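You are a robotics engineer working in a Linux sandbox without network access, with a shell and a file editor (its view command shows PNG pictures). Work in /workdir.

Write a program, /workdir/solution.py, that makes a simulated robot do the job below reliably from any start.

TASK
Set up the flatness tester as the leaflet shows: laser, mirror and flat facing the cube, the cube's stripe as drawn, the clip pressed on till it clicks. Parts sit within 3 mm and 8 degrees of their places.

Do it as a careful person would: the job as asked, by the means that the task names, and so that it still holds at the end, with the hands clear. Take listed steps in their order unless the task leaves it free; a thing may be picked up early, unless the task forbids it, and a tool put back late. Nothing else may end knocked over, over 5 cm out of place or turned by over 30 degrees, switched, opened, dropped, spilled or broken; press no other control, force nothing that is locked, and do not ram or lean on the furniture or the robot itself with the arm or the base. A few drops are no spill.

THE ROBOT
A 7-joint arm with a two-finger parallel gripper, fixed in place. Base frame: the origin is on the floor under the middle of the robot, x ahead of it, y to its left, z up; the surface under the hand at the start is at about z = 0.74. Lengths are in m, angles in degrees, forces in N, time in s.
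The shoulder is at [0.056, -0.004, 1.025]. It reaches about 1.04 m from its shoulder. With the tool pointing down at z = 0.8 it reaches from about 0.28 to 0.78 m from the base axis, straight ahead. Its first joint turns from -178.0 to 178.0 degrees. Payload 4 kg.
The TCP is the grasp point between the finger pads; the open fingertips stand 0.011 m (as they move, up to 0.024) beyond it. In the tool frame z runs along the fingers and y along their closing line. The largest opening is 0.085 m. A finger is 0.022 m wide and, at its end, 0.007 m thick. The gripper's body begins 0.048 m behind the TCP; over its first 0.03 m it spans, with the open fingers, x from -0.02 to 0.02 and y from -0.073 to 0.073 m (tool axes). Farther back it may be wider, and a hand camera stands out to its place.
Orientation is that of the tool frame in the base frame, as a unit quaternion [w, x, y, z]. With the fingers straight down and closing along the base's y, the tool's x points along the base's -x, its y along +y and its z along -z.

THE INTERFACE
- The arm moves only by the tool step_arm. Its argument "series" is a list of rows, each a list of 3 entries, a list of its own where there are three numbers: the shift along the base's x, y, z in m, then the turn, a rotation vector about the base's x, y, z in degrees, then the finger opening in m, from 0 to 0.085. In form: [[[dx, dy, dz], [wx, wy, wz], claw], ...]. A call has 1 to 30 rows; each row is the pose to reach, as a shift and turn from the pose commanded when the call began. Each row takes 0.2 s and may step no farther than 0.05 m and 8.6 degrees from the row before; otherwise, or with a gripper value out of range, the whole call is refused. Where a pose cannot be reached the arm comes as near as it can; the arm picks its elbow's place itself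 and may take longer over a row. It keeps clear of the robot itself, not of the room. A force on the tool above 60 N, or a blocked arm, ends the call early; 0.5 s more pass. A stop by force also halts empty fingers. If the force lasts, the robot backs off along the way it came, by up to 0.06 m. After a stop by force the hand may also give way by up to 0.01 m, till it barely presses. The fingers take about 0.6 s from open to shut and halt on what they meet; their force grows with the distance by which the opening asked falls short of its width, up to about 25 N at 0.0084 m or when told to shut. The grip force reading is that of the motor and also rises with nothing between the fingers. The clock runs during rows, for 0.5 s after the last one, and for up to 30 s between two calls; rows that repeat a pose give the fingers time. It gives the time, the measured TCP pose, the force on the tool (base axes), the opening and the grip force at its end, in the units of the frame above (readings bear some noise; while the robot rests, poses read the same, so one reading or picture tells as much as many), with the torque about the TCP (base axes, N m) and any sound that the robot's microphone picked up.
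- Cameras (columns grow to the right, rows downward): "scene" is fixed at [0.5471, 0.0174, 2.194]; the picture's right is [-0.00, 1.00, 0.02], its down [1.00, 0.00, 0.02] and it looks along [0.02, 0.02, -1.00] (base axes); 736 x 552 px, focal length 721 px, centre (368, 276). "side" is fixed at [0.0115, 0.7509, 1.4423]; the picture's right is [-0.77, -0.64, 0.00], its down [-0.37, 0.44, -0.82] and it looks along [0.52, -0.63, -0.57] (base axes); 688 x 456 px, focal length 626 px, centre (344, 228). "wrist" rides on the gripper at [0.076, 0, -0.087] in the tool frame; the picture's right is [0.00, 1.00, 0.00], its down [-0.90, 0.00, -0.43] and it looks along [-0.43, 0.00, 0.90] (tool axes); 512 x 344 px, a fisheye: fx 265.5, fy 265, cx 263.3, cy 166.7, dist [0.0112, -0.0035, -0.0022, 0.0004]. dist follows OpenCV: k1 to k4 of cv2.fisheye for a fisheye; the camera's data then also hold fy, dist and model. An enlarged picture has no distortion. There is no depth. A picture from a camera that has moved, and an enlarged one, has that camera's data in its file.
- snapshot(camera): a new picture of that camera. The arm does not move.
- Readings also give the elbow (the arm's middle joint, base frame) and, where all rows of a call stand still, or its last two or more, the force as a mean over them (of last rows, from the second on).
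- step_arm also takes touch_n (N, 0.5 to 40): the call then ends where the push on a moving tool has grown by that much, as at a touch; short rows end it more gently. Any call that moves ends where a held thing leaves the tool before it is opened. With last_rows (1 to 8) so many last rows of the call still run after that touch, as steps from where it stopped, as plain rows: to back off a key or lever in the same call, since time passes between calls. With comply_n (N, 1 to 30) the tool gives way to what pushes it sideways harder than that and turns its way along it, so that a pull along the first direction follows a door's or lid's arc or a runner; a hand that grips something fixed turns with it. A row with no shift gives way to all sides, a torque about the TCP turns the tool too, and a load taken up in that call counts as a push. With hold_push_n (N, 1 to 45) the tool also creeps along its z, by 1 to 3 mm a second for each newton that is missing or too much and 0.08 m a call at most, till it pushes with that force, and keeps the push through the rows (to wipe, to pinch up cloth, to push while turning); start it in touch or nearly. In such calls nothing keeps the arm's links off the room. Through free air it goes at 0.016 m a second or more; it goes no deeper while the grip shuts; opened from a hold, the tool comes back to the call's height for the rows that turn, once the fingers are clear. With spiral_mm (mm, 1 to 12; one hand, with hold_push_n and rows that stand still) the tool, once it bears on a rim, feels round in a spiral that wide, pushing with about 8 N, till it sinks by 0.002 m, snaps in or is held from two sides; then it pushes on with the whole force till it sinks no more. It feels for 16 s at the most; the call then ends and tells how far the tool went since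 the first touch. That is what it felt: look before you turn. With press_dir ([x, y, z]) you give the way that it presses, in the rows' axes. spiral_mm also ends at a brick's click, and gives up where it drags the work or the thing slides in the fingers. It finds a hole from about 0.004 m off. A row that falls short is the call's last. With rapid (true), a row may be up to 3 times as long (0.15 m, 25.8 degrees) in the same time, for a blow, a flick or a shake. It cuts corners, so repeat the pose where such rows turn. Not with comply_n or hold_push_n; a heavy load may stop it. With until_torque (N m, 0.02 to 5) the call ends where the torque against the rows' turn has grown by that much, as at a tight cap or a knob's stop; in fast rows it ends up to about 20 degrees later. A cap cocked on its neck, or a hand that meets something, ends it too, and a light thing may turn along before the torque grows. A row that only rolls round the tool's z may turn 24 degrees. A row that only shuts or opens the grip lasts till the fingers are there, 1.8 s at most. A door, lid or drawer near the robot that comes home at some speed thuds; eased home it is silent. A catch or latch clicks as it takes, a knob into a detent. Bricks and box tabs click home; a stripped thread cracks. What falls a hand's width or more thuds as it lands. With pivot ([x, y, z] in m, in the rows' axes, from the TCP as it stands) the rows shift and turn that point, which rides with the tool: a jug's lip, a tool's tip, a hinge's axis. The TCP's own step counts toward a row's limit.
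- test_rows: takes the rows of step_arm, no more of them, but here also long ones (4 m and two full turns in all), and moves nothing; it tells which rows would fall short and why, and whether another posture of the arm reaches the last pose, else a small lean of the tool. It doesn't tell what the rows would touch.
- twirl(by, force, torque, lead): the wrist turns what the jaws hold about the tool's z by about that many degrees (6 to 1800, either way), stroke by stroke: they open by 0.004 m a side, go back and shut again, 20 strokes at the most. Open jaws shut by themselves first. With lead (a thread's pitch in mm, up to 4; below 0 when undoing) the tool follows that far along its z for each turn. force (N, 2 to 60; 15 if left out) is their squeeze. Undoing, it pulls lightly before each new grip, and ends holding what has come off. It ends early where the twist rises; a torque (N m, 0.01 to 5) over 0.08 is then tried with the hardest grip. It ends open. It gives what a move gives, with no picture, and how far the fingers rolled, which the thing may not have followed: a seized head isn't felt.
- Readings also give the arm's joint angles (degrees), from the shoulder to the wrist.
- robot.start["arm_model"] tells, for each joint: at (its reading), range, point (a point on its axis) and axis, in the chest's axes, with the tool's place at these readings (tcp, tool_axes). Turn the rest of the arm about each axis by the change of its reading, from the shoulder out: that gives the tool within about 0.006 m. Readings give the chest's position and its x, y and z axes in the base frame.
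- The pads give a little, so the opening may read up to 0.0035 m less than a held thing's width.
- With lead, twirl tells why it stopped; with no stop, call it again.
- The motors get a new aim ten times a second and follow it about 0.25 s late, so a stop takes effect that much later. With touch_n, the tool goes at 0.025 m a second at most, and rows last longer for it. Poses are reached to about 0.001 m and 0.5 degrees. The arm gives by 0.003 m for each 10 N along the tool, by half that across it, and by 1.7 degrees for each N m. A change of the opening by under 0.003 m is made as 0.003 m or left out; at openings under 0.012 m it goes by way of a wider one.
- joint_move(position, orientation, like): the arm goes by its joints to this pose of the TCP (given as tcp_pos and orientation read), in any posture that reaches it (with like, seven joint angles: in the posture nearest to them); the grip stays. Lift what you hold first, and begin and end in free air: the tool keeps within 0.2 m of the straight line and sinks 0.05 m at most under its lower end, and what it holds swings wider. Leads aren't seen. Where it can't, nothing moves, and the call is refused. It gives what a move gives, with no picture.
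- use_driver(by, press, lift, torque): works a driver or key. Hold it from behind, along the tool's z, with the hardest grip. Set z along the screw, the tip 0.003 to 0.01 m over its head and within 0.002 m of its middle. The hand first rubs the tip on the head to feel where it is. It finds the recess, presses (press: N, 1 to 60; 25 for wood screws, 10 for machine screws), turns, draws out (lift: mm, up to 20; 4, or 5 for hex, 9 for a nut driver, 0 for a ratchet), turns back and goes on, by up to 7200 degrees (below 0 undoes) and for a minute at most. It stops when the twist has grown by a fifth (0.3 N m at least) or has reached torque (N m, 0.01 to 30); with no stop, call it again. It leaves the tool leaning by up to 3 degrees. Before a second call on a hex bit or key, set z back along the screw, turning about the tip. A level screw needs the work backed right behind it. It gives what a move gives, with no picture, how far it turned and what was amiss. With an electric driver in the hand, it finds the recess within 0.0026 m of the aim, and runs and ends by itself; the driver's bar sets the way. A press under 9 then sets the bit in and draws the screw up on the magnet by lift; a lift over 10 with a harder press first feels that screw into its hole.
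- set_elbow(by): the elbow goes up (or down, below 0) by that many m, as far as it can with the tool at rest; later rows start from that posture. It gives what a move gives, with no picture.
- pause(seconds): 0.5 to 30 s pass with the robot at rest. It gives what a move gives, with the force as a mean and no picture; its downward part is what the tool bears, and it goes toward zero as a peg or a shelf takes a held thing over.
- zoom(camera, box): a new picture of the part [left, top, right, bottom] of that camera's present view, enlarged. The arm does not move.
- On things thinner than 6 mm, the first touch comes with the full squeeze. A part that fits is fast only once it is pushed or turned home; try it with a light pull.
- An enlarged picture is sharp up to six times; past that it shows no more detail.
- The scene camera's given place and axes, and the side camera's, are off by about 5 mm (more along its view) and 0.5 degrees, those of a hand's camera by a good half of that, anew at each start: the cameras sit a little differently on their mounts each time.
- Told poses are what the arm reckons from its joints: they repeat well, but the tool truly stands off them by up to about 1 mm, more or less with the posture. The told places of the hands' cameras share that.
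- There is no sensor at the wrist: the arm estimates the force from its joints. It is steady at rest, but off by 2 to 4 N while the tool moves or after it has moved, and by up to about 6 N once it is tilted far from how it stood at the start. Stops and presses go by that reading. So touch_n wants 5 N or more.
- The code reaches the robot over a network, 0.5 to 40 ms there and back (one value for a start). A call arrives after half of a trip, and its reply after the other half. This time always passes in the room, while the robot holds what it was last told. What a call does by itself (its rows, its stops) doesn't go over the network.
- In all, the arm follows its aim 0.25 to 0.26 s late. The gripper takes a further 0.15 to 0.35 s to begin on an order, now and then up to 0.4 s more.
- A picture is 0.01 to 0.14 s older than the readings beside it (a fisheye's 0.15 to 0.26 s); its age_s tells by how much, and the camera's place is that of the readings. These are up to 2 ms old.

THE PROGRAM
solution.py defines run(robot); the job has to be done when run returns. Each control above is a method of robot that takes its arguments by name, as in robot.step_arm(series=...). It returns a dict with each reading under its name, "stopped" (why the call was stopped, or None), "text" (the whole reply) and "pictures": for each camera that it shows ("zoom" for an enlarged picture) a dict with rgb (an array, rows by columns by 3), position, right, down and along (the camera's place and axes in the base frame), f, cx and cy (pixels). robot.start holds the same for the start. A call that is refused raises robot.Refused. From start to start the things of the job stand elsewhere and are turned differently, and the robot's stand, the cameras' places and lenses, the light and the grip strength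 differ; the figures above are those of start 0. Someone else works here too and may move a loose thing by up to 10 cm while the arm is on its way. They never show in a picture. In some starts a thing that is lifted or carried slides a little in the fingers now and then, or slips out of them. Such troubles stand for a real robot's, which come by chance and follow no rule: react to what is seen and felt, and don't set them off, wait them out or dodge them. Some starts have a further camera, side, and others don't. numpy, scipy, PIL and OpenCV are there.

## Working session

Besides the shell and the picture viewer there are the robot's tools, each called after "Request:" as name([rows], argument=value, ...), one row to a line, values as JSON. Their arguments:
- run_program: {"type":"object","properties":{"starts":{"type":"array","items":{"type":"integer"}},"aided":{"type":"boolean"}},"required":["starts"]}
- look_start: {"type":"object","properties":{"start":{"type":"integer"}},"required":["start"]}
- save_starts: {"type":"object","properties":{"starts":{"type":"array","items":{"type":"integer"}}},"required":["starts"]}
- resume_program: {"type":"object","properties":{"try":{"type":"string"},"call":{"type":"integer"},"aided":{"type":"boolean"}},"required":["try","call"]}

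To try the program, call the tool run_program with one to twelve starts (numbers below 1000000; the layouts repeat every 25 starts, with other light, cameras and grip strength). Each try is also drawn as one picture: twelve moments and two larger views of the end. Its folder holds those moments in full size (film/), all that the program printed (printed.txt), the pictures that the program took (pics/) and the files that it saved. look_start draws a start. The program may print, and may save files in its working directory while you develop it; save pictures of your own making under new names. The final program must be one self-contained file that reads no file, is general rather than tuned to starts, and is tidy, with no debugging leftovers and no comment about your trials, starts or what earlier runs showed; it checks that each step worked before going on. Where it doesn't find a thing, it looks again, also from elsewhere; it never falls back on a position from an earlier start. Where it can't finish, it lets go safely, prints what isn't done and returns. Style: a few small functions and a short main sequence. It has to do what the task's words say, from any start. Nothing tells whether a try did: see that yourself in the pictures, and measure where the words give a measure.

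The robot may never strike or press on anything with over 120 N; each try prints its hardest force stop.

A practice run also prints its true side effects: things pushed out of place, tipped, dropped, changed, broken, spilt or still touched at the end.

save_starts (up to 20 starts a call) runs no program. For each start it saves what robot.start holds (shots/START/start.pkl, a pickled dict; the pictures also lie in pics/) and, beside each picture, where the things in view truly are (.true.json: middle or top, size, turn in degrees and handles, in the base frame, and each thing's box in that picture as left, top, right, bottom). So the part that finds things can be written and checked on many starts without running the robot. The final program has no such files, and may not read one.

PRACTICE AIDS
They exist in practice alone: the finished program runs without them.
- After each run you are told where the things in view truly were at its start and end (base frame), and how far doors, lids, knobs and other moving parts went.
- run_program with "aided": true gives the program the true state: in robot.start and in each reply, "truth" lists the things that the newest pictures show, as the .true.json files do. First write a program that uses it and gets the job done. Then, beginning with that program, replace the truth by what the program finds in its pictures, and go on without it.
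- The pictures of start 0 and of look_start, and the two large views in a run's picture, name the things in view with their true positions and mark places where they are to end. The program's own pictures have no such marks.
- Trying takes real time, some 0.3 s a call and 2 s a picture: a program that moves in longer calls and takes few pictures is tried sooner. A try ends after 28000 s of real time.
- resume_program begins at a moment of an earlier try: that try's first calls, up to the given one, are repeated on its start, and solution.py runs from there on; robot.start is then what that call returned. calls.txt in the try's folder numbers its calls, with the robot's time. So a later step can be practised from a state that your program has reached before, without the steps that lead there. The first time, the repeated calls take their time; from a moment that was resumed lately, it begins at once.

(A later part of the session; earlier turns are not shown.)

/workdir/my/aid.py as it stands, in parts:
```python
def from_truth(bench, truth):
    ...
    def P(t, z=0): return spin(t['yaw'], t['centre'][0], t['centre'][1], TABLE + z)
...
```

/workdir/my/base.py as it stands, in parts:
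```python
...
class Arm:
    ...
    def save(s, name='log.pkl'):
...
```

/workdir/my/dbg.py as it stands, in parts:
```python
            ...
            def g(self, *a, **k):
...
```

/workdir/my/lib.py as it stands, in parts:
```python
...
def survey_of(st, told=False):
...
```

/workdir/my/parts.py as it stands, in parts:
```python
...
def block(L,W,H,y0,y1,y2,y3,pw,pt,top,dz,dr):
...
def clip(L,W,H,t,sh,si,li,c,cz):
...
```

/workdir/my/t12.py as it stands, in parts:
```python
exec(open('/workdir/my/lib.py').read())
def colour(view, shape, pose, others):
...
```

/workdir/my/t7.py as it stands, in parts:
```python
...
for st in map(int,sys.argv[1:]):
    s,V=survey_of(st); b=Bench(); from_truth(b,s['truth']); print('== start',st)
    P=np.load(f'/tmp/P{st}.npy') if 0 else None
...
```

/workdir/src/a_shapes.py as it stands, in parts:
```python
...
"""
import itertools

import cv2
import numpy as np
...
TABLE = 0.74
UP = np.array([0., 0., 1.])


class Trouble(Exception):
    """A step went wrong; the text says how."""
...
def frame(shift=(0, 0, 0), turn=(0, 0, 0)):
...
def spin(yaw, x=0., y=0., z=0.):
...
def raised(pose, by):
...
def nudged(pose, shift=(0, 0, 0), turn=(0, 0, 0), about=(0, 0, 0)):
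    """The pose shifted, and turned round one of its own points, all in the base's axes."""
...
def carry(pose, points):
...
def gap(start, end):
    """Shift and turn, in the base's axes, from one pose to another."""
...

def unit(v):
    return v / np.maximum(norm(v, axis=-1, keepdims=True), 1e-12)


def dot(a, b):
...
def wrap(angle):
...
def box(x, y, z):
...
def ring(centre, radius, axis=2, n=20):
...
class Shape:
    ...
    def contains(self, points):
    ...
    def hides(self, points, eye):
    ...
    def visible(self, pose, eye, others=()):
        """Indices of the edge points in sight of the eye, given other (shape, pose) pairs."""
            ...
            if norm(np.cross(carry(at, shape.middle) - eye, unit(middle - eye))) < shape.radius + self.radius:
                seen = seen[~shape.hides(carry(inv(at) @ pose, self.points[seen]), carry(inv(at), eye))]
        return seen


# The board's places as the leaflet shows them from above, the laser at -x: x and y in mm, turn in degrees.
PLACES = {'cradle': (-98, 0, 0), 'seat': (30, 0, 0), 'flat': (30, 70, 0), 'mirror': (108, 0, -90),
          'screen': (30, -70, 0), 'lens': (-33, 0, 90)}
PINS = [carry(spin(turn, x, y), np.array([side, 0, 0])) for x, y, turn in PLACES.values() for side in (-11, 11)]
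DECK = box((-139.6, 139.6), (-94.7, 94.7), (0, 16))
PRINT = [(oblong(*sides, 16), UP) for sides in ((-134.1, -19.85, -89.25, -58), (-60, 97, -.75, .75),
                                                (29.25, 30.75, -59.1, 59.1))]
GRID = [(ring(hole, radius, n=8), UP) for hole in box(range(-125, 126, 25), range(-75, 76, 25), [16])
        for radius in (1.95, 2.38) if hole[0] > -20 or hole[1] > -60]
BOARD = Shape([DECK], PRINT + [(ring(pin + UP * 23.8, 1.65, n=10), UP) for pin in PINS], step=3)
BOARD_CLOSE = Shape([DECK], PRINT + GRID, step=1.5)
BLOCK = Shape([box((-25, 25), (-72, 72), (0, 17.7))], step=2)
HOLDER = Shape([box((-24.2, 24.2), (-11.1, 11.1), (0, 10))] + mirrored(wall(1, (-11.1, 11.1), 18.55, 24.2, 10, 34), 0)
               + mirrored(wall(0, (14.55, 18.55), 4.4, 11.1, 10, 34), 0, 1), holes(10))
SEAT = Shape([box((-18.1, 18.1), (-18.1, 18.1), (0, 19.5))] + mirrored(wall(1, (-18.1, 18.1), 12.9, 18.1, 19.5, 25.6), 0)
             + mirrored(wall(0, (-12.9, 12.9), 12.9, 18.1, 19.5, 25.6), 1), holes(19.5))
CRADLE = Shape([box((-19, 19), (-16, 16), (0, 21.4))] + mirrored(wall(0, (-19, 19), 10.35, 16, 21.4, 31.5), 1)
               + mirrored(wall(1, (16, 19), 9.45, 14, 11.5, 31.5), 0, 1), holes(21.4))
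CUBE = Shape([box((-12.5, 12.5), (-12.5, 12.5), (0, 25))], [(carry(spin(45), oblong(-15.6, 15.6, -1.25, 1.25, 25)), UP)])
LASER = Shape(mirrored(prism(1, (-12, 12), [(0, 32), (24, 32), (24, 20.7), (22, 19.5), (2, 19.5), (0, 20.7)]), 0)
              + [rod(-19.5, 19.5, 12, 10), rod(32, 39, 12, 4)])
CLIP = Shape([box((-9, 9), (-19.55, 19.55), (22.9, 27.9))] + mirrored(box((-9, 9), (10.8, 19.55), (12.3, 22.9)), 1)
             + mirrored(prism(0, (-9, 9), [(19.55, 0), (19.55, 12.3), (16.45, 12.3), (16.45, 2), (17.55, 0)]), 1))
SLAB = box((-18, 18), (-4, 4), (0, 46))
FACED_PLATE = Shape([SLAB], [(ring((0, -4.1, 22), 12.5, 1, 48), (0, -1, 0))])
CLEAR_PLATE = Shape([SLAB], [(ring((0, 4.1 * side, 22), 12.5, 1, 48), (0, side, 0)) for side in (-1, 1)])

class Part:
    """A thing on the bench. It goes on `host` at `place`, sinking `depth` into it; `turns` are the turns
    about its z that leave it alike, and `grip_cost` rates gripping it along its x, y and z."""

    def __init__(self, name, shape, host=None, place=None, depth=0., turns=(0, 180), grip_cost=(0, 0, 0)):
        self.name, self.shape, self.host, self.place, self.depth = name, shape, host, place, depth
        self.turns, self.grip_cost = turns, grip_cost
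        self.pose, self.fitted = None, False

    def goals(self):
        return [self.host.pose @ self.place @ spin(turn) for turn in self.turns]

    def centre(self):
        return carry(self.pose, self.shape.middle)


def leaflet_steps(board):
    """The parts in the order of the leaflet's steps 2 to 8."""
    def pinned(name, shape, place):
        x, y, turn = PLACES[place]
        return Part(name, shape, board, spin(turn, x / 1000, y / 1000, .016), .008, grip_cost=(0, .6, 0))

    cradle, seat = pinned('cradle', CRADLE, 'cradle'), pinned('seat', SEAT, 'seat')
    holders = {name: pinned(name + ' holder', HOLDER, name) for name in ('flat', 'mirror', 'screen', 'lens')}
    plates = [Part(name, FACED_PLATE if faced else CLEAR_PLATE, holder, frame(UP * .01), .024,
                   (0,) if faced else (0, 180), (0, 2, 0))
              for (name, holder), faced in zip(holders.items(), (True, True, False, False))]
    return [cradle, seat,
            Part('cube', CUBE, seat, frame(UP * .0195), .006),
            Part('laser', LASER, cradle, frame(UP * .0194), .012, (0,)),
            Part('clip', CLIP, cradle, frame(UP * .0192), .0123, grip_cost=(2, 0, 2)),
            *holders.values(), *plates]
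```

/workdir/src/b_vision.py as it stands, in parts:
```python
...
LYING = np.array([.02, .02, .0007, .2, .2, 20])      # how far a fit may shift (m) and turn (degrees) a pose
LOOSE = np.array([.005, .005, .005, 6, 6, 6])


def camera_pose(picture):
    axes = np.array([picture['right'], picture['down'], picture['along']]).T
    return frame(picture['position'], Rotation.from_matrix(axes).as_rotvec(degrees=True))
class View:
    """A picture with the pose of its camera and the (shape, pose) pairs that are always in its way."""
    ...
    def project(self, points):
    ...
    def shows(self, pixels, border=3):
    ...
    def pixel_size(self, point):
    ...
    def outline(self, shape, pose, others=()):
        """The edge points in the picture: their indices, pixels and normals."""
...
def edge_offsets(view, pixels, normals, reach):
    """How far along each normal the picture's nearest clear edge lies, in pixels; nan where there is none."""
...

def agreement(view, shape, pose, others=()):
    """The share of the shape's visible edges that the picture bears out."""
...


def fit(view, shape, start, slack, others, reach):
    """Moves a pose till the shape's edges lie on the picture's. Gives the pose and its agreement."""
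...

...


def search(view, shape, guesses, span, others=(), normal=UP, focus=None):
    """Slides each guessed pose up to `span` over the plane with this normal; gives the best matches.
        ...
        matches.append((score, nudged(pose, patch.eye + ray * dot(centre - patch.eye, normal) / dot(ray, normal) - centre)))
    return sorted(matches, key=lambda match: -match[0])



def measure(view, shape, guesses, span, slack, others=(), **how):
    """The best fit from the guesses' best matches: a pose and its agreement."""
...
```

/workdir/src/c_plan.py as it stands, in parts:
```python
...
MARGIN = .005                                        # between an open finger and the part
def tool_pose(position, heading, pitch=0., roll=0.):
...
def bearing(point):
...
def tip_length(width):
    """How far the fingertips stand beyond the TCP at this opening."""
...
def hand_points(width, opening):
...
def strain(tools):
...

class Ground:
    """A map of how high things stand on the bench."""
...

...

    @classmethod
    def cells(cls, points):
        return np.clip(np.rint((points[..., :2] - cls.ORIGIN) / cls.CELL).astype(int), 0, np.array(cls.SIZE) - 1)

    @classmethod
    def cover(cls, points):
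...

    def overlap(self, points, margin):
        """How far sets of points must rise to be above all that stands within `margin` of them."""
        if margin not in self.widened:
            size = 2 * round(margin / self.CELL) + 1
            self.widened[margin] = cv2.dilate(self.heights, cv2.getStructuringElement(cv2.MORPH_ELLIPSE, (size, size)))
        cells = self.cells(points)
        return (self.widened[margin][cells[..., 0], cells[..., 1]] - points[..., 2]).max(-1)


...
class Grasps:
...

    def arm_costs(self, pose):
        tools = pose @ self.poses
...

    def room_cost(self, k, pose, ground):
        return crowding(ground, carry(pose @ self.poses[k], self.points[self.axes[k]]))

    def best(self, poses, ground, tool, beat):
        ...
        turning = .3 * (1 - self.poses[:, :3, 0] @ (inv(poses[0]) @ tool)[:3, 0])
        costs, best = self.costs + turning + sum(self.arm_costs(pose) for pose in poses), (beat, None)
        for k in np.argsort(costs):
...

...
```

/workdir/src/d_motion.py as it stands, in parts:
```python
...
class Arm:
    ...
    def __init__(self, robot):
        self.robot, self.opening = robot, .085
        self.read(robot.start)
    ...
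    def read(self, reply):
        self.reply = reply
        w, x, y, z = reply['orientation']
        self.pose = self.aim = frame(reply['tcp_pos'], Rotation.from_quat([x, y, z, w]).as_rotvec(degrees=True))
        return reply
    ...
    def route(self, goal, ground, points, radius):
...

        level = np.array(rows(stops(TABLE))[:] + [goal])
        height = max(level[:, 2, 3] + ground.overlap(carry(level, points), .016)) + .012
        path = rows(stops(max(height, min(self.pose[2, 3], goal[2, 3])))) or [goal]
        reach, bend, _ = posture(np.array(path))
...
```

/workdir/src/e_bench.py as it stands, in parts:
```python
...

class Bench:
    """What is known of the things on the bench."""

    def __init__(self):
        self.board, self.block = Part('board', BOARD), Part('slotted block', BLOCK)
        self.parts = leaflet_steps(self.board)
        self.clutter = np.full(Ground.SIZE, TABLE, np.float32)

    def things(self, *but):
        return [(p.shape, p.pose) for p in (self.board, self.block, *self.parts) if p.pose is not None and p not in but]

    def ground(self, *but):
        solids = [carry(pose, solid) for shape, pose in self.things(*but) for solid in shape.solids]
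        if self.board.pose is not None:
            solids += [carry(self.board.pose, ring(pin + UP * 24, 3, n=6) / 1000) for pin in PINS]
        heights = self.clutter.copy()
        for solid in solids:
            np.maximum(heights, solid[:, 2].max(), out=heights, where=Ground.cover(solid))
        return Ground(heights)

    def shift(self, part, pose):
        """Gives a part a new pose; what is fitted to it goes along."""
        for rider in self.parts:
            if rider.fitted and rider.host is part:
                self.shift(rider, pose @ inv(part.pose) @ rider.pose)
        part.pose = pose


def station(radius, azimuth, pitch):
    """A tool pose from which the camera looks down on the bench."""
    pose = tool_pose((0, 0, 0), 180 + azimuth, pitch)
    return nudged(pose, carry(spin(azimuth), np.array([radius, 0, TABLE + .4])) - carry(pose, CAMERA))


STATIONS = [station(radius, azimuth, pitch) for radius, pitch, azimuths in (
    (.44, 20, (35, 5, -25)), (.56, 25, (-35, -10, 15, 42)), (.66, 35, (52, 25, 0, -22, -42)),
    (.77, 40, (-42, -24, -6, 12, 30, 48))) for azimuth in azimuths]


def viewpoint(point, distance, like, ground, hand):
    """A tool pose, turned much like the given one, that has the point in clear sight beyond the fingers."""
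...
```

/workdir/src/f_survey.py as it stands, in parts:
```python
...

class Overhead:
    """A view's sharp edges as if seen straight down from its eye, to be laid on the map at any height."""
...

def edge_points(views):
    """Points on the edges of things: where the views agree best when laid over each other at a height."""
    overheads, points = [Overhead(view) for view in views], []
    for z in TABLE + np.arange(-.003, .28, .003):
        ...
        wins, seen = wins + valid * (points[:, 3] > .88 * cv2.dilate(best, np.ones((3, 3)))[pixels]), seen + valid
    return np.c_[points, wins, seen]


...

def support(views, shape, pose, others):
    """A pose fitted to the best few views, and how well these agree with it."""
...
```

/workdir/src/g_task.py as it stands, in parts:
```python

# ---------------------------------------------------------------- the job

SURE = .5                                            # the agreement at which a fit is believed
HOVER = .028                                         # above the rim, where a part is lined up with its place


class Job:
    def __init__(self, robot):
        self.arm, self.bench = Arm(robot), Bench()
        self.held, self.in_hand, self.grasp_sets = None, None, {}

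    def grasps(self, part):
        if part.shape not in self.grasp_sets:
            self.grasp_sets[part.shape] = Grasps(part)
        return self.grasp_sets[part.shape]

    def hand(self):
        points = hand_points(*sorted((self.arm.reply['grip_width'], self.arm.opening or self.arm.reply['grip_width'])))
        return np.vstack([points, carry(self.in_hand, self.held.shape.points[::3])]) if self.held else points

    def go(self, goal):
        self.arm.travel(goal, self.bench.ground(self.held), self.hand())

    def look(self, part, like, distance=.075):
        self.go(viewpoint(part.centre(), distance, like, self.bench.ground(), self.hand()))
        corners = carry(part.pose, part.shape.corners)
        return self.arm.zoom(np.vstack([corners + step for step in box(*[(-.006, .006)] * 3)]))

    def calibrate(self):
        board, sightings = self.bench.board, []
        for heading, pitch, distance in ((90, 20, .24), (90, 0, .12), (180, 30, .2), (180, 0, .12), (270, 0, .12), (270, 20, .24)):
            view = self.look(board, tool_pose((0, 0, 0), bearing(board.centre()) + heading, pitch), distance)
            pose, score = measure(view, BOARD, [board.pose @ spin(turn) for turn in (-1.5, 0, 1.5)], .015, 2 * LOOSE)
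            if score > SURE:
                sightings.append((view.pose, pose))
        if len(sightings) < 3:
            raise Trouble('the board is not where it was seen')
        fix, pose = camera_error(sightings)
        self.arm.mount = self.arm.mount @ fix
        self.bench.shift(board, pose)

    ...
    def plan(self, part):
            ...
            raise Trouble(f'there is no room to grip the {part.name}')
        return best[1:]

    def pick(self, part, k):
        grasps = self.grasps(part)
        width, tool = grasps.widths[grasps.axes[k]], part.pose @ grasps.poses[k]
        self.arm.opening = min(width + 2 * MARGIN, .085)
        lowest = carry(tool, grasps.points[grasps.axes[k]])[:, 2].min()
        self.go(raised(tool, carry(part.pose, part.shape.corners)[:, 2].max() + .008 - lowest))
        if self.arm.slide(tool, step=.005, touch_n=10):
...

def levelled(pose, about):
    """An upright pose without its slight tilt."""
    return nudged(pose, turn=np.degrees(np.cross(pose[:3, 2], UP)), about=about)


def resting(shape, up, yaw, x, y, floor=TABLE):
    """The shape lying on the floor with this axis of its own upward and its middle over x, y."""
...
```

```bash
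cd /workdir; cp -r src src_v1; python3 - <<'E'
def edit(p, *pairs):
    s=open(p).read()
    for a,b in pairs:
        if isinstance(a,tuple):
            i=s.index(a[0]); j=s.index(a[1],i) if a[1] else len(s); s=s[:i]+b+s[j:]
        else:
            assert s.count(a)==1,(p,a,s.count(a)); s=s.replace(a,b)
    open(p,'w').write(s)

edit('src/a_shapes.py',
("UP = np.array([0., 0., 1.])\n", "X, Y, UP = np.eye(3)\n"),
("def unit(v):", '''def levelled(pose, about):
    """An upright pose without its slight tilt."""
    return nudged(pose, turn=np.degrees(np.cross(pose[:3, 2], UP)), about=about)


def unit(v):'''),
("""                seen = seen[~shape.hides(carry(inv(at) @ pose, self.points[seen]), carry(inv(at), eye))]
        return seen
""", '''                seen = seen[~shape.hides(carry(inv(at) @ pose, self.points[seen]), carry(inv(at), eye))]
        return seen

    def resting(self, up, yaw, place=(0, 0, 0)):
        """The pose in which it lies on a place with this axis of its own upward."""
        pose = spin(yaw) @ frame(turn=Rotation.align_vectors([UP], [up])[0].as_rotvec(degrees=True))
        return nudged(pose, place - np.r_[carry(pose, self.middle)[:2], carry(pose, self.corners)[:, 2].min()])

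    def twins(self, pose):
        """The poses in which it fills the same box as in this one."""
        size, turns = self.high - self.low, Rotation.create_group('O').as_rotvec(degrees=True)
        alike = [turn for turn in turns if np.allclose(abs(frame(turn=turn)[:3, :3]) @ size, size)]
        return [pose @ frame(self.middle, turn) @ frame(-self.middle) for turn in alike]
'''),
("SLAB = box", "SLOTS = [frame((0, y, .005)) for y in (-.057, -.019, .019, .057)]\nSLAB = box"),
(("class Part:", None), '''class Part:
    """A thing on the bench. It goes on `host` at `place`, sinking `depth` into it. `turns` are the turns
    about its z that leave it alike, `grip_cost` rates gripping it along its x, y and z, and `sides` are
    those of its axes that can point up when it lies loose, the usual one first."""

    def __init__(self, name, shape, host=None, place=None, depth=0., turns=(0, 180), grip_cost=(0, 0, 0),
                 sides=(UP, X, Y, -UP), colour=None):
        self.name, self.shape, self.host, self.place, self.depth = name, shape, host, place, depth
        self.turns, self.grip_cost, self.sides, self.colour = turns, grip_cost, sides, colour
        self.pose, self.last_seen, self.fitted = None, None, False

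    def goals(self):
        return [self.host.pose @ self.place @ spin(turn) for turn in self.turns]

    def centre(self):
        return carry(self.pose, self.shape.middle)

    def lose(self):
        self.pose, self.last_seen, self.fitted = None, self.centre(), False

    def check_place(self):
        """Notes whether it sits in its place; if so, its pose is taken the way round that the leaflet has it."""
        self.fitted = False
        for turn in self.turns:
            shift, angle = gap(self.pose @ spin(turn), self.goals()[0])
            if norm(shift[:2]) < .0022 and abs(shift[2]) < .0035 and norm(angle) < 5:
                self.pose, self.fitted = self.pose @ spin(turn), True
                break
        return self.fitted


def leaflet_steps(board):
    """The parts in the order of the leaflet's steps 2 to 8."""
    def pinned(name, shape, place):
        x, y, turn = PLACES[place]
        return Part(name, shape, board, spin(turn, x / 1000, y / 1000, .016), .008, grip_cost=(0, .6, 0))

    def plate(name, colour, faced):
        return Part(name, FACED_PLATE if faced else CLEAR_PLATE, holders[name], frame(UP * .01), .024,
                    (0,) if faced else (0, 180), (0, 2, 0), (UP, Y, -Y, X), colour)

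    cradle, seat = pinned('cradle', CRADLE, 'cradle'), pinned('seat', SEAT, 'seat')
    holders = {name: pinned(name + ' holder', HOLDER, name) for name in ('flat', 'mirror', 'screen', 'lens')}
    return [cradle, seat,
            Part('cube', CUBE, seat, frame(UP * .0195), .006),
            Part('laser', LASER, cradle, frame(UP * .0194), .012, (0,), sides=(UP, X), colour='gold'),
            Part('clip', CLIP, cradle, frame(UP * .0192), .0123, grip_cost=(2, 0, 2), sides=(X, UP, Y, -UP), colour='red'),
            *holders.values(),
            plate('flat', 'gold', True), plate('mirror', 'green', True), plate('screen', 'white', False), plate('lens', 'blue', False)]
'''))

edit('src/b_vision.py',
("LOOSE = np.array([.005, .005, .005, 6, 6, 6])\n", """LOOSE = np.array([.005, .005, .005, 6, 6, 6])
SURE, LIKELY = .5, .33                               # the agreement asked of a new find, and of a thing that stayed put
COLOURS = {'gold': (.45, .37, .18), 'green': (.21, .48, .31), 'blue': (.17, .31, .52), 'red': (.5, .26, .24),
           'white': (.32, .345, .335)}
"""),
(("def agreement(", "def fit("), '''def borne_out(view, shape, pose, others):
    """The indices of the shape's visible edge points, and whether the picture has an edge at each."""
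    seen, pixels, normals = view.outline(shape, pose, others)
    return seen, np.abs(edge_offsets(view, pixels, normals, 3)) < max(.8, .00017 / view.pixel_size(pose[:3, 3]))


def agreement(view, shape, pose, others=()):
    close = borne_out(view, shape, pose, others)[1]
    return close.sum() / (len(close) + 5)


def believed(score, pose, expected, point):
    return score > (LIKELY if norm(carry(pose, point) - carry(expected, point)) < .002 else SURE)


def colour(view, shape, pose, others):
    """The name of the colour of a shape's +x half."""
    seen = shape.visible(pose, view.eye, [*others, *view.blinds])
    seen = seen[(shape.points[seen, 0] > 0) & ~shape.is_mark[seen]]
    pixels = view.project(carry(pose, shape.points[seen] - .002 * (shape.n1[seen] + shape.n2[seen])))
    columns, rows = np.rint(pixels[view.shows(pixels)]).astype(int).T
    rgb = np.median(view.rgb[rows, columns], 0) + 1. if len(rows) else np.ones(3)
    return min(COLOURS, key=lambda name: norm(rgb / rgb.sum() - COLOURS[name]))


'''),
("    return sorted(matches, key=lambda match: -match[0])\n\n\n\n", "    return sorted(matches, key=lambda match: -match[0])\n\n\n"))
s=open('src/b_vision.py').read().rstrip('\n')+'\n'; open('src/b_vision.py','w').write(s)

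edit('src/c_plan.py',
("class Ground:", '''def effort(tools):
    """How awkward tool poses are to grip or let go in, and to rise from."""
    lean = np.degrees(np.arccos(np.clip(-tools[:, 2, 2], -1, 1)))
    usable = (lean < 58) & (abs(tools[:, 2, 1]) < .6)
    costs = np.full(len(tools), np.inf)
    costs[usable] = (lean[usable] / 28) ** 2 + strain(tools[usable]) + strain(raised(tools[usable], .04)) / 2
    return costs


class Ground:'''),
("    def overlap(self, points, margin):", '''    @classmethod
    def disc(cls, radius):
        return cv2.getStructuringElement(cv2.MORPH_ELLIPSE, (2 * round(radius / cls.CELL) + 1,) * 2)

    def overlap(self, points, margin):'''),
(("            size = 2 * round(margin", "        cells = self.cells(points)\n"), "            self.widened[margin] = cv2.dilate(self.heights, self.disc(margin))\n"),
(("    def arm_costs(", "    def room_cost"), ""),
("sum(self.arm_costs(pose) for pose in poses)", "sum(effort(pose @ self.poses) for pose in poses)"),
("""        return best


def crowding""", '''        return best

    def shun(self, k):
        """Makes a grasp that failed, and those much like it, dearer."""
        self.costs += 1.5 * (dot(self.poses[:, :3, :3], self.poses[k, :3, :3]).sum(1) > 2.9)


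def crowding'''))

edit('src/d_motion.py',
("self.robot, self.opening = robot, .085", "self.robot, self.opening, self.clicked = robot, .085, False"),
("        self.reply = reply\n", "        self.reply = reply\n        self.clicked |= bool(re.search('heard.*(snap|click)', reply['text']))\n"),
("""        height = max(level[:, 2, 3] + ground.overlap(carry(level, points), .016)) + .012
""", """        swept = carry(level, points)
        height = max(level[:, 2, 3] + np.maximum(ground.overlap(swept, .016), TABLE + .035 - swept[..., 2].min(1))) + .012
"""),
("rows(stops(TABLE))[:] + [goal]", "rows(stops(TABLE)) + [goal]"))
edit('src/a_shapes.py', ("import itertools\n", "import itertools\nimport re\n"))

edit('src/e_bench.py',
(("class Bench:", "    def shift("), '''class Bench:
    """What is known of the things on the bench."""

    def __init__(self):
        self.board, self.block = Part('board', BOARD), Part('slotted block', BLOCK, sides=(UP,))
        self.parts = leaflet_steps(self.board)
        self.clutter = np.full(Ground.SIZE, TABLE + .07, np.float32)

    def things(self, *but):
        return [(p.shape, p.pose) for p in (self.board, self.block, *self.parts) if p.pose is not None and p not in but]

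    def heights(self, *but):
        solids = [carry(pose, solid) for shape, pose in self.things(*but) for solid in shape.solids]
        if self.board.pose is not None:
            solids += [carry(self.board.pose, ring(pin + UP * 24, 3, n=6) / 1000) for pin in PINS]
        heights = np.full(Ground.SIZE, TABLE, np.float32)
        for solid in solids:
            np.maximum(heights, solid[:, 2].max(), out=heights, where=Ground.cover(solid))
        return heights

    def ground(self, *but):
        return Ground(np.maximum(self.heights(*but), self.clutter))

    def map_clutter(self, edges):
        """Takes the edges that the known things don't account for, filled in, as the rest of what stands here."""
        known = cv2.dilate(self.heights(), Ground.disc(.014))
        for operation, radius in ((cv2.MORPH_CLOSE, .035), (cv2.MORPH_OPEN, .004)):
            edges = np.where((known > TABLE + .001) & (edges < known + .025), np.float32(TABLE), edges)
            edges = cv2.morphologyEx(edges, operation, Ground.disc(radius))
        self.clutter = edges

    def floor(self, x, y):
        """The point of the table or the board that lies at x, y."""
        on_board = BOARD.contains(carry(inv(self.board.pose), np.array([[x, y, TABLE + .008]])))[0]
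        return np.array([x, y, self.board.pose[2, 3] + BOARD.high[2] if on_board else TABLE])

    def free_spots(self, part, near):
        """Poses on an open piece of the table, in easy reach, where a part can be gripped afresh."""
        room = ndimage.distance_transform_edt(self.ground(part).heights < TABLE + .005) * Ground.CELL
        places = np.dstack(np.mgrid[:room.shape[0], :room.shape[1]]) * Ground.CELL + Ground.ORIGIN
        merit = np.minimum(room, .09) - abs(norm(places, axis=2) - .5) / 5 - norm(places - near[:2], axis=2) / 30
        merit[(places[..., 0] < .36) | (abs(places[..., 1]) > .5)] = -1
        x, y = places[np.unravel_index(merit.argmax(), room.shape)]
        return [part.shape.resting(up, yaw, (x, y, TABLE)) for up in part.sides for yaw in range(0, 360, 20)]

'''))

edit('src/f_survey.py',
(("def edge_points(", "    overheads, points"), '''def edge_points(views):
    """Points on the edges of things: where the views agree best when laid over each other at a height."""
'''),
("    return np.c_[points, wins, seen]\n", '''    return points[wins >= .42 * seen, :3]


def edge_heights(views):
    """A map of how high the edges of things lie, without stray specks."""
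    points = edge_points(views)
    voxels = (*Ground.cells(points).T, np.rint((points[:, 2] - TABLE) / .003).astype(int) + 1)
    filled = np.zeros(Ground.SIZE + (voxels[2].max() + 1,), bool)
    filled[voxels] = True
    line = ndimage.label(filled, np.ones((3, 3, 3)))[0][voxels]
    points, heights = points[np.bincount(line)[line] >= 16], np.full(Ground.SIZE, TABLE, np.float32)
    np.maximum.at(heights, tuple(Ground.cells(points).T), points[:, 2])
    return heights
'''),
(("def support(", None), '''def support(views, part, pose, others):
    """How well the best few views agree with a part's lying about so, and the pose fitted to them."""
    shape = part.shape
    best = best_views(views, carry(pose, shape.middle), shape.radius)[:4]
    if not best:
        return 0., pose
    pose = fit(best[0], shape, pose, LYING, others, shape.radius / 12)[0]
    score = sum(fit(view, shape, pose, LYING / 20, others, 0)[1] for view in best) / (len(best) + .3)
    coloured = part.colour in [colour(best[0], shape, pose @ spin(turn), others) for turn in (0, 180)]
    return score + .25 * coloured, pose


def ranked(views, part, poses, others):
    return [pose for _, pose in sorted((support(views, part, pose, others) for pose in poses), key=lambda found: -found[0])]


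def hunt(views, shape, rests, places, span):
    """Tries resting poses within `span` of each place; gives the best matches, two at a spot at the most."""
    matches, distinct = [], []
    for place in places:
        for view in best_views(views, place + UP * shape.middle[2], shape.radius + span / 2)[:1]:
            for rest in rests:
                matches += search(view, shape, frame(place) @ rest, span)[:6]
    for _, pose in sorted(matches, key=lambda match: -match[0]):
        if sum(norm(carry(pose, shape.middle) - carry(p, shape.middle)) < .02 for p in distinct) < 2:
            distinct.append(pose)
    return distinct


def candidates(views, part, bench):
    """Poses in which a lost part may lie, the likeliest first."""
    def vacant(pose):
        middle = carry(pose, shape.middle)
        return (ground.overlap(middle[None], 0) < .04
                and all(norm(carry(at, other.middle) - middle) > .012 for other, at in others))

    shape, others, ground = part.shape, bench.things(), bench.ground()
    rests = [np.array([shape.resting(up, yaw) for yaw in range(0, 360, 10)]) for up in part.sides]
    places = np.array([bench.floor(x, y) for x in np.arange(.3, .95, .08) for y in np.arange(-.52, .7, .08)])
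    low = (bench.clutter > TABLE + .005) & (bench.clutter < TABLE + .06)
    taken = cv2.dilate(low.astype(np.uint8), np.ones((41, 41)))[tuple(Ground.cells(places).T)] > 0
    rounds = [(rests[:1], places[taken]), (rests, places)]
    if part.last_seen is not None:
        rounds.insert(0, (rests, places[norm((places - part.last_seen)[:, :2], axis=1) < .17]))
    if shape in (FACED_PLATE, CLEAR_PLATE) and bench.block.pose is not None:
        slots = [pose for pose in bench.block.pose @ np.array(SLOTS) if vacant(pose)]
        yield from ranked(views, part, slots, others)[:1]
    for sides, spots in rounds:
        found = [pose for pose in hunt(views, shape, sides, spots, .045) if vacant(pose)]
        yield from ranked(views, part, found[:12 + 4 * len(sides)], others)[:4]
'''))
open('src/g_task.py','w').write('''

# ---------------------------------------------------------------- the job

HOVER = .028                                         # above the rim, where a part is lined up with its place
FIRM = 40                                            # the hardest push on the clip, in newtons


class Job:
    def __init__(self, robot):
        self.arm, self.bench = Arm(robot), Bench()
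        self.held, self.in_hand, self.grasp_sets, self.clip_home = None, None, {}, False

    def hand(self):
        width = self.arm.reply['grip_width']
        return hand_points(*sorted((width, self.arm.opening or width)))

    def go(self, goal):
        load = [carry(self.in_hand, self.held.shape.points[::3])] if self.held else []
        self.arm.travel(goal, self.bench.ground(), np.vstack([self.hand(), *load]))

    # ------------------------------------------------------------ finding things

    def frame_up(self, shape, pose, margin):
        corners = carry(pose, shape.corners)
        return self.arm.zoom(np.vstack([corners + step for step in box(*[(-margin, margin)] * 3)]))

    def look(self, part, like=None, distance=.075, margin=.006):
        like = self.arm.pose if like is None else like
        self.go(viewpoint(part.centre(), distance, like, self.bench.ground(), self.hand()))
        return self.frame_up(part.shape, part.pose, margin)

    def locate(self, part, view, turns=range(-8, 9, 4), span=.008):
        """Measures a part that lies about where it is thought to; tells whether it is there."""
        shape, others = part.shape, self.bench.things(part)
        guesses = [nudged(part.pose, turn=UP * turn, about=shape.middle) for turn in turns]
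        pose, score = measure(view, shape, guesses, span, LYING, others)
        if score < .8:
            leaning, better = measure(view, shape, [pose, *guesses], span, 2 * LOOSE, others)
            pose, score = (leaning, better) if better > max(score + .15, SURE) else (pose, score)
        there = believed(score, pose, part.pose, shape.middle)
        if there:
            part.pose = pose
        return there

    def find_marks(self, part, view):
        """Turns a cube's or plate's pose so that its stripe or disc is where the pictures show it."""
        shape, others, first = part.shape, self.bench.things(part), self.arm.pose
        twins = shape.twins(part.pose)
        hits, tries = np.zeros((2, len(twins)))
        for turn in (180, 90, 270, None):
            for k, twin in enumerate(twins):
                seen, close = borne_out(view, shape, fit(view, shape, twin, LYING / 10, others, 0)[0], others)
                hits[k], tries[k] = hits[k] + close[shape.is_mark[seen]].sum(), tries[k] + shape.is_mark[seen].sum()
            merit = (hits + 3) / (tries + 10) + [.08 * twin[2, 2] for twin in twins]
            if merit.max() > .6 or turn is None:
                break
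            view = self.look(part, spin(turn) @ first)
        part.pose = twins[merit.argmax()]

    def identify(self, part):
        """Tells whether it is this part that lies at its pose, and if so, measures which way round."""
        across = np.degrees(np.arctan2(part.pose[1, 1], part.pose[0, 1]))
        heading = bearing(part.centre()) + 180 + wrap(2 * (across - bearing(part.centre()))) / 2
        view = self.look(part, tool_pose((0, 0, 0), heading), margin=.012)
        if not self.locate(part, view, range(0, 360, 6), .014) or agreement(view, part.shape, part.pose, self.bench.things(part)) < SURE:
            return False
        ways = [part.pose @ spin(turn) for turn in (0, 180)]
        ways = [way for way in ways if part.colour in (None, colour(view, part.shape, way, self.bench.things(part)))]
        if ways:
            part.pose = ways[0]
            if part.shape in (CUBE, FACED_PLATE, CLEAR_PLATE):
                self.find_marks(part, view)
        return bool(ways)

    def find(self, part, views):
        for part.pose in candidates(views, part, self.bench):
            if self.identify(part):
                return
        part.pose = None
        raise Trouble(f'the {part.name} was not found')

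    def find_board(self, views):
        """Finds the board, and from several looks at it, how the camera really sits on the hand."""
        board, sightings = self.bench.board, []
        rests = np.array([spin(yaw) for yaw in range(0, 360, 5)])
        found = hunt(views, BOARD, [rests], box((.45, .7), (-.25, 0, .25), [TABLE]), .14)
        self.bench.shift(board, ranked(views, board, found[:6], ())[0])
        guesses = [board.pose @ spin(turn + way) for turn in (-1.5, 0, 1.5) for way in (0, 180)]
        for heading, pitch, distance in ((90, 20, .24), (90, 0, .12), (180, 30, .2), (180, 0, .12), (270, 0, .12), (270, 20, .24)):
            view = self.look(board, tool_pose((0, 0, 0), bearing(board.centre()) + heading, pitch), distance)
            pose, score = measure(view, BOARD, guesses, .015, 2 * LOOSE, self.bench.things(board))
            sightings += [(view.pose, pose)] * bool(score > SURE)
        if len(sightings) < 3:
            raise Trouble('the board was not found')
        fix, pose = camera_error(sightings)
        self.bench.shift(board, pose)
        self.arm.mount = self.arm.mount @ fix
        return [View(view.picture, view.pose @ fix, view.blinds) for view in views]

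    def survey(self, aside):
        """Looks the whole bench over, from `aside` degrees off the usual stations, and finds every part."""
        bench, views = self.bench, []
        self.arm.elbow_up(STATIONS[0])
        for pose in STATIONS:
            self.go(spin(aside) @ pose)
            views.append(self.arm.snapshot())
        views = self.find_board(views)
        edges = edge_heights(views)
        bench.map_clutter(edges)
        if self.held:
            self.put_down()
        things = sorted((bench.block, *bench.parts), key=lambda part: SEARCH_ORDER.index(part.shape))
        for part in things:
            if part.pose is not None and not self.locate(part, self.look(part)):
                part.lose()
        for part in things:
            if part.pose is None:
                bench.map_clutter(edges)
                self.find(part, views)
        bench.map_clutter(edges)
        for part in bench.parts:
            part.fitted = (part.host is bench.board or part.host.fitted) and part.check_place()

    # ------------------------------------------------------------ moving things

    def grasps(self, part):
        if part.shape not in self.grasp_sets:
            self.grasp_sets[part.shape] = Grasps(part)
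        return self.grasp_sets[part.shape]

    def plan(self, part):
        """The grasp to use, the pose to take the part to, and whether that is its place or only a free spot."""
        grasps, ground = self.grasps(part), self.bench.ground(part)

        def direct(start, beat):
            choice = (beat, None, None)
            for goal in part.goals():
                cost, k = grasps.best([start, goal], ground, self.arm.pose, choice[0])
                choice = choice if k is None else (cost, k, goal)
            return choice

        best = (*direct(part.pose, np.inf), True)
        if best[0] > 8:
            for spot in self.bench.free_spots(part, part.centre()):
                rest = direct(spot, 14)[0] + 6 - 3 * spot[2, 2]
                cost, k = grasps.best([part.pose, spot], ground, self.arm.pose, best[0] - rest)
                best = best if k is None else (cost + rest, k, spot, False)
        if best[1] is None:
            raise Trouble(f'there is no room to grip the {part.name}')
        return best[1:]

    def pick(self, part, k):
        arm, grasps = self.arm, self.grasps(part)
        width, tool = grasps.widths[grasps.axes[k]], part.pose @ grasps.poses[k]
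        opening = arm.opening = min(width + 2 * MARGIN, .085)
        lowest = carry(tool, grasps.points[grasps.axes[k]])[:, 2].min()
        self.go(raised(tool, carry(part.pose, part.shape.corners)[:, 2].max() + .008 - lowest))
        if not self.locate(part, self.frame_up(part.shape, part.pose, .006)):
            raise Trouble(f'the {part.name} is not where it was')
        tool = part.pose @ grasps.poses[k]
        arm.slide(raised(tool, arm.pose[2, 3] - tool[2, 3]))
        if arm.slide(tool, step=.005, touch_n=10):
            raise Trouble(f'the fingers met something at the {part.name}')
        in_hand = inv(arm.pose) @ part.pose
        if not -.0045 < arm.grip(0) - width < .002:
            arm.grip(opening)
            raise Trouble(f'the fingers missed the {part.name}')
        part.lose()
        self.held, self.in_hand = part, in_hand
        if arm.slide(raised(arm.aim, .02), step=.011):
            raise Trouble(f'the {part.name} did not come up')

    def measure_held(self, view):
        """Measures how the part sits in the fingers; tells whether that worked."""
        shape, tool = self.held.shape, self.arm.pose
        for turns, span in ((range(-8, 9, 4), .006), (range(-45, 46, 5), .016)):
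            guesses = [nudged(tool @ self.in_hand, turn=tool[:3, 1] * turn, about=shape.middle) for turn in turns]
            pose, score = measure(view, shape, guesses, span, LOOSE, normal=tool[:3, 0])
            if score > SURE:
                break
        seen = believed(score, pose, tool @ self.in_hand, shape.middle)
        if seen:
            self.in_hand = inv(tool) @ pose
        return seen

    def line_up(self, goal):
        """Holds the part over its place, measures both, and gives the place anew."""
        part, host = self.held, self.held.host
        on_host = inv(host.pose) @ goal
        self.go(raised(goal, part.depth + HOVER) @ inv(self.in_hand))
        around = carry(goal, box((-.03, .03), (-.03, .03), [0]))
        view = self.arm.zoom(np.vstack([carry(self.arm.pose @ self.in_hand, 1.2 * part.shape.corners), around]))
        if not self.measure_held(view):
            raise Trouble(f'the {part.name} is not in the hand as it was')
        others = [*self.bench.things(host), (part.shape, self.arm.pose @ self.in_hand)]
        if host.shape is BOARD:
            slack = np.r_[.003, .003, .0005, .03, .03, .3]
            pose, score = measure(view, BOARD_CLOSE, [host.pose], .006, slack, others, focus=(goal[:3, 3], .045))
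            score = min(score, 1.5 * agreement(view, BOARD, pose, others))
        else:
            pose, score = measure(view, host.shape, [host.pose], .006, LYING / 3, others)
        if not believed(score, pose, host.pose, on_host[:3, 3]):
            raise Trouble(f'the {host.name} is not where it was')
        self.bench.shift(host, levelled(pose, about=on_host[:3, 3]))
        return host.pose @ on_host

    def insert(self, goal):
        arm, part = self.arm, self.held
        for _ in range(3):
            goal = self.line_up(goal)
            tool = goal @ inv(self.in_hand)
            if np.isinf(strain(tool)) or self.bench.ground().overlap(carry(tool, self.hand()), 0) > .001:
                raise Trouble(f'the {part.name} has slid too far in the fingers')
            if arm.slide(raised(tool, part.depth + .004)):
                raise Trouble(f'the {part.name} did not get to its place')
            arm.slide(raised(tool, -.0005), step=.002, touch_n=8)
            if arm.pose[2, 3] - tool[2, 3] < (.008 if part.shape is CLIP else .003):
                return self.release(goal)
            arm.slide(raised(arm.pose, part.depth), step=.008)
        raise Trouble(f'the {part.name} will not go in')

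    def set_down(self, spot):
        self.go(raised(spot, .025) @ inv(self.in_hand))
        self.measure_held(self.frame_up(self.held.shape, self.arm.pose @ self.in_hand, .01))
        self.go(raised(spot, .02) @ inv(self.in_hand))
        self.arm.slide(raised(spot, -.0005) @ inv(self.in_hand), step=.003, touch_n=8)
        self.release(spot)

    def put_down(self):
        """Lays what is held on a free spot, in whichever way suits the grip."""
        spots, ground = np.array(self.bench.free_spots(self.held, self.arm.pose[:3, 3])), self.bench.ground()
        self.measure_held(self.frame_up(self.held.shape, self.arm.pose @ self.in_hand, .01))
        tools = spots @ inv(self.in_hand)
        costs = effort(tools) + [crowding(ground, points) for points in carry(tools, self.hand())]
        upright = tool_pose(spots[0][:3, 3], 180) @ self.in_hand
        anyhow = raised(upright, TABLE - carry(upright, self.held.shape.corners)[:, 2].min())
        self.set_down(spots[costs.argmin()] if np.isfinite(costs.min()) else anyhow)

    def release(self, pose):
        self.held.pose, self.held = pose, None
        self.arm.grip(self.arm.reply['grip_width'] + 2 * MARGIN + .001)
        self.arm.slide(raised(self.arm.aim, .024), step=.013)

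    def install(self, part):
        """Takes a part to its place, by way of a free spot if need be, and sees that it sits there."""
        for _ in range(5):
            k, target, final = self.plan(part)
            try:
                self.pick(part, k)
                (self.insert if final else self.set_down)(target)
            except Trouble:
                self.grasps(part).shun(k)
                raise
            if not self.locate(part, self.look(part)):
                raise Trouble(f'the {part.name} did not stay where it was put')
            if part.check_place():
                return
        raise Trouble(f'the {part.name} is not in its place')

    def press(self, clip):
        """Pushes the clip down with the shut fingertips till it clicks."""
        arm, ground = self.arm, self.bench.ground()
        arm.grip(0)
        top = carry(clip.pose, UP * clip.shape.high[2])
        tools = np.array([tool_pose(top, heading, pitch) @ frame((.01 * np.sign(pitch), 0, -tip_length(0)))
                          for heading in range(0, 360, 15) for pitch in range(-40, 41, 10)])
        room = [crowding(ground, points) for points in carry(raised(tools, .006), self.hand())]
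        costs = 2 * effort(tools) + room + .3 * (1 - tools[:, :3, 0] @ arm.pose[:3, 0])
        if np.isinf(costs.min()):
            raise Trouble('there is no room to press the clip')
        tool = tools[costs.argmin()]
        self.go(raised(tool, .012))
        arm.slide(raised(tool, -.003), step=.002, touch_n=6)
        for _ in range(14):
            if arm.clicked or norm(arm.reply['force']) > FIRM:
                break
            arm.slide(raised(arm.aim, -.003))
        arm.slide(raised(tool, .03), step=.01)
        arm.grip(.085)
        if not (self.locate(clip, self.look(clip)) and clip.check_place() and arm.clicked):
            raise Trouble('the clip has not clicked home')

    # ------------------------------------------------------------ the whole of it

    def assemble(self):
        for part in self.bench.parts:
            if not part.fitted:
                self.arm.clicked &= part.shape is not CLIP
                self.install(part)
            if part.shape is CLIP and not self.arm.clicked:
                self.press(part)
        for part in self.bench.parts:
            if not (self.locate(part, self.look(part)) and part.check_place()):
                part.fitted = False
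                raise Trouble(f'the {part.name} has left its place')

    def withdraw(self):
        """Notes a part that has slipped out of the fingers, and takes the hand up and away."""
        if self.held and self.arm.grip(0) < .003:
            self.held.last_seen, self.held = self.arm.pose[:3, 3], None
        if not self.held and self.arm.opening == 0:
            self.arm.opening = .085
        self.arm.slide(raised(self.arm.pose, .06), step=.015)
        self.arm.opening = 0 if self.held else .085
        self.go(STATIONS[0])

    def undone(self):
        return [f'{part.name} in its place' for part in self.bench.parts if not part.fitted] + ['clip clicked'] * (not self.arm.clicked)


def run(robot):
    job = Job(robot)
    for attempt in range(14):
        try:
            if attempt:
                job.withdraw()
            job.survey(aside=(0, 5, -5)[attempt % 3])
            job.assemble()
            break
        except (Trouble, robot.Refused) as trouble:
            print(f'Looking again: {trouble}')
    try:
        if job.held:
            job.put_down()
        job.withdraw()
    except (Trouble, robot.Refused) as trouble:
        print(f'Could not draw back: {trouble}')
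    print('Not done: ' + ', '.join(job.undone()) if job.undone() else 'The flatness tester is set up.')
''')
edit('src/f_survey.py', ("class Overhead:", "SEARCH_ORDER = (BLOCK, FACED_PLATE, CLEAR_PLATE, SEAT, LASER, CRADLE, CUBE, CLIP, HOLDER)    # hardest to mistake first\n\n\nclass Overhead:"))
edit('src/e_bench.py', ("self.shift(rider, pose @ inv(part.pose) @ rider.pose)", "self.shift(rider, pose @ inv(part.pose) @ rider.pose)"))
E
cat > my/t13.py <<'E'
exec(open('/workdir/my/lib.py').read())
import os
for st in map(int,sys.argv[1:]):
    s,V=survey_of(st); T=Bench(); from_truth(T,s['truth']); b=Bench(); b.board.pose=s['board']; print('== start',st)
    if not os.path.exists(f'/tmp/E{st}.npy'): np.save(f'/tmp/E{st}.npy',edge_heights(V))
    E=np.load(f'/tmp/E{st}.npy'); left=[T.block]+T.parts; out=[]
    for part in sorted((b.block,*b.parts),key=lambda p:SEARCH_ORDER.index(p.shape)):
        t=time.time(); b.map_clutter(E)
        for n,c in enumerate(candidates(V,part,b)):
            m=[(norm(carry(c,part.shape.middle)-q.centre()),q) for q in left if q.shape is part.shape and q.colour==part.colour]
            e,q=min(m,key=lambda x:x[0])
            if e<.014: part.pose=q.pose; left.remove(q); out.append('%s#%d:%dmm/%.0fs'%(part.name[:6],n,e*1000,time.time()-t)); break
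        else: out.append(part.name+' LOST')
    print(' '.join(out)); b.map_clutter(E)
    job=Job.__new__(Job); job.bench=b; job.grasp_sets={}; job.arm=type('A',(),{'pose':STATIONS[0]})(); out=[]
    for p in b.parts:
        t=time.time(); o=''
        try:
            for _ in range(4):
                k,tg,fin=job.plan(p); g=job.grasps(p); gr=b.ground(p)
                c=g.costs[k]+sum(effort(P@g.poses[k:k+1])[0]+g.room_cost(k,P,gr) for P in (p.pose,tg)); o+='%.1f%s'%(c,'' if fin else '>'); p.pose=tg
                if fin: break
        except Trouble as e: o+='FAIL'; p.pose=p.goals()[0]
        p.check_place(); out.append('%s:%s/%.0fs'%(p.name[:6],o,time.time()-t))
    print(' '.join(out),flush=True)
E
(python3 my/t13.py 0 1 2 3 4 5 > /tmp/a.txt 2>&1 & python3 my/t13.py 6 7 8 9 10 11 > /tmp/b.txt 2>&1; wait); cat /tmp/a.txt /tmp/b.txt
```

```text
== start 0
slotted block LOST flat#0:5mm/10s mirror LOST screen LOST lens LOST seat#0:0mm/11s laser#0:1mm/12s cradle#0:0mm/12s cube#0:0mm/8s clip#0:0mm/9s flat h#0:1mm/11s mirror#0:1mm/10s screen#0:1mm/11s lens h#0:0mm/11s
Traceback (most recent call last):
ValueError: not enough values to unpack (expected 2, got 0)

During handling of the above exception, another exception occurred:

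Traceback (most recent call last):
  File "/workdir/my/t13.py", line 20, in <module>
    k,tg,fin=job.plan(p); g=job.grasps(p); gr=b.ground(p)
             ~~~~~~~~^^^
  File "<string>", line 1068, in plan
  File "<string>", line 1064, in direct
  File "<string>", line 573, in best
numpy.linalg.LinAlgError: 0-dimensional array given. Array must be at least two-dimensional
== start 6
slotted block LOST flat#0:4mm/10s mirror LOST screen#0:4mm/12s lens LOST seat#0:2mm/13s laser#0:0mm/14s cradle#0:2mm/13s cube#0:1mm/9s clip#0:0mm/10s flat h#0:0mm/12s mirror#0:1mm/12s screen#0:1mm/11s lens h#0:1mm/11s
Traceback (most recent call last):
ValueError: not enough values to unpack (expected 2, got 0)

During handling of the above exception, another exception occurred:

Traceback (most recent call last):
  File "/workdir/my/t13.py", line 20, in <module>
    k,tg,fin=job.plan(p); g=job.grasps(p); gr=b.ground(p)
             ~~~~~~~~^^^
  File "<string>", line 1068, in plan
  File "<string>", line 1064, in direct
  File "<string>", line 573, in best
numpy.linalg.LinAlgError: 0-dimensional array given. Array must be at least two-dimensional
```

```bash
cd /workdir; cat > my/ed.py <<'E'
def edit(p, *pairs):
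    p='/workdir/'+p; s=open(p).read()
    for a,b in pairs:
        if isinstance(a,tuple):
            i=s.index(a[0]); j=s.index(a[1],i) if a[1] else len(s); s=s[:i]+b+s[j:]
        else:
            assert s.count(a)==1,(p,a,s.count(a)); s=s.replace(a,b)
    open(p,'w').write(s)
E
python3 - <<'E'
exec(open('my/ed.py').read())
edit('src/f_survey.py',("ground.overlap(middle[None], 0) < .04","ground.overlap(middle[None], 0) < .065"),("bench.clutter < TABLE + .06","bench.clutter < TABLE + .07"))
E
(python3 my/t13.py 0 1 2 3 4 5 > /tmp/a.txt 2>&1 & python3 my/t13.py 6 7 8 9 10 11 > /tmp/b.txt 2>&1; wait); cat /tmp/a.txt /tmp/b.txt | cut -c1-400
```

```text
== start 0
slotte#0:0mm/11s flat#0:1mm/0s mirror#0:1mm/0s screen#0:1mm/0s lens#0:1mm/0s seat#0:0mm/12s laser#0:1mm/14s cradle#0:0mm/13s cube#0:0mm/9s clip#0:0mm/11s flat h#0:1mm/13s mirror#0:1mm/12s screen#0:1mm/14s lens h#0:0mm/12s
cradle:1.2/1s seat:1.0/1s cube:0.7/1s laser:7.8/1s clip:9.3/18s flat h:1.4/2s mirror:0.8/0s screen:0.8/0s lens h:1.0/0s flat:1.8/1s mirror:1.9/0s screen:1.7/1s lens:1.7/0s
== start 1
slotte#0:1mm/12s flat#0:0mm/0s mirror#0:1mm/0s screen#0:1mm/0s lens#0:0mm/0s seat#0:2mm/13s laser#0:1mm/15s cradle#0:0mm/14s cube#0:0mm/9s clip#0:0mm/11s flat h#0:0mm/12s mirror#0:0mm/12s screen#0:5mm/12s lens holder LOST
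Traceback (most recent call last):
ValueError: not enough values to unpack (expected 2, got 0)

During handling of the above exception, another exception occurred:

Traceback (most recent call last):
  File "/workdir/my/t13.py", line 20, in <module>
    k,tg,fin=job.plan(p); g=job.grasps(p); gr=b.ground(p)
             ~~~~~~~~^^^
  File "<string>", line 1068, in plan
  File "<string>", line 1064, in direct
  File "<string>", line 573, in best
numpy.linalg.LinAlgError: 0-dimensional array given. Array must be at least two-dimensional
== start 6
slotte#0:1mm/12s flat#0:1mm/0s mirror#0:1mm/0s screen#0:0mm/0s lens#0:1mm/0s seat#0:2mm/12s laser#0:0mm/15s cradle#0:2mm/15s cube#0:1mm/10s clip#0:0mm/11s flat h#0:0mm/13s mirror#0:1mm/13s screen#0:1mm/13s lens h#0:1mm/13s
cradle:1.4/1s seat:1.3/1s cube:1.1/1s laser:4.4/1s clip:9.1/11s flat h:0.5/1s mirror:0.3/0s screen:3.1/0s lens h:7.0>0.4/12s flat:2.3/1s mirror:1.8/0s screen:1.7/1s lens:1.7/0s
== start 7
slotte#0:1mm/10s flat#0:0mm/0s mirror#0:0mm/0s screen#0:0mm/0s lens#0:0mm/0s seat#0:1mm/12s laser#0:1mm/12s cradle#0:0mm/12s cube#0:0mm/8s clip#0:0mm/9s flat h#0:1mm/11s mirror#0:0mm/10s screen#4:0mm/100s lens holder LOST
Traceback (most recent call last):
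ValueError: not enough values to unpack (expected 2, got 0)

During handling of the above exception, another exception occurred:

Traceback (most recent call last):
  File "/workdir/my/t13.py", line 20, in <module>
    k,tg,fin=job.plan(p); g=job.grasps(p); gr=b.ground(p)
             ~~~~~~~~^^^
  File "<string>", line 1068, in plan
  File "<string>", line 1064, in direct
  File "<string>", line 573, in best
numpy.linalg.LinAlgError: 0-dimensional array given. Array must be at least two-dimensional
```

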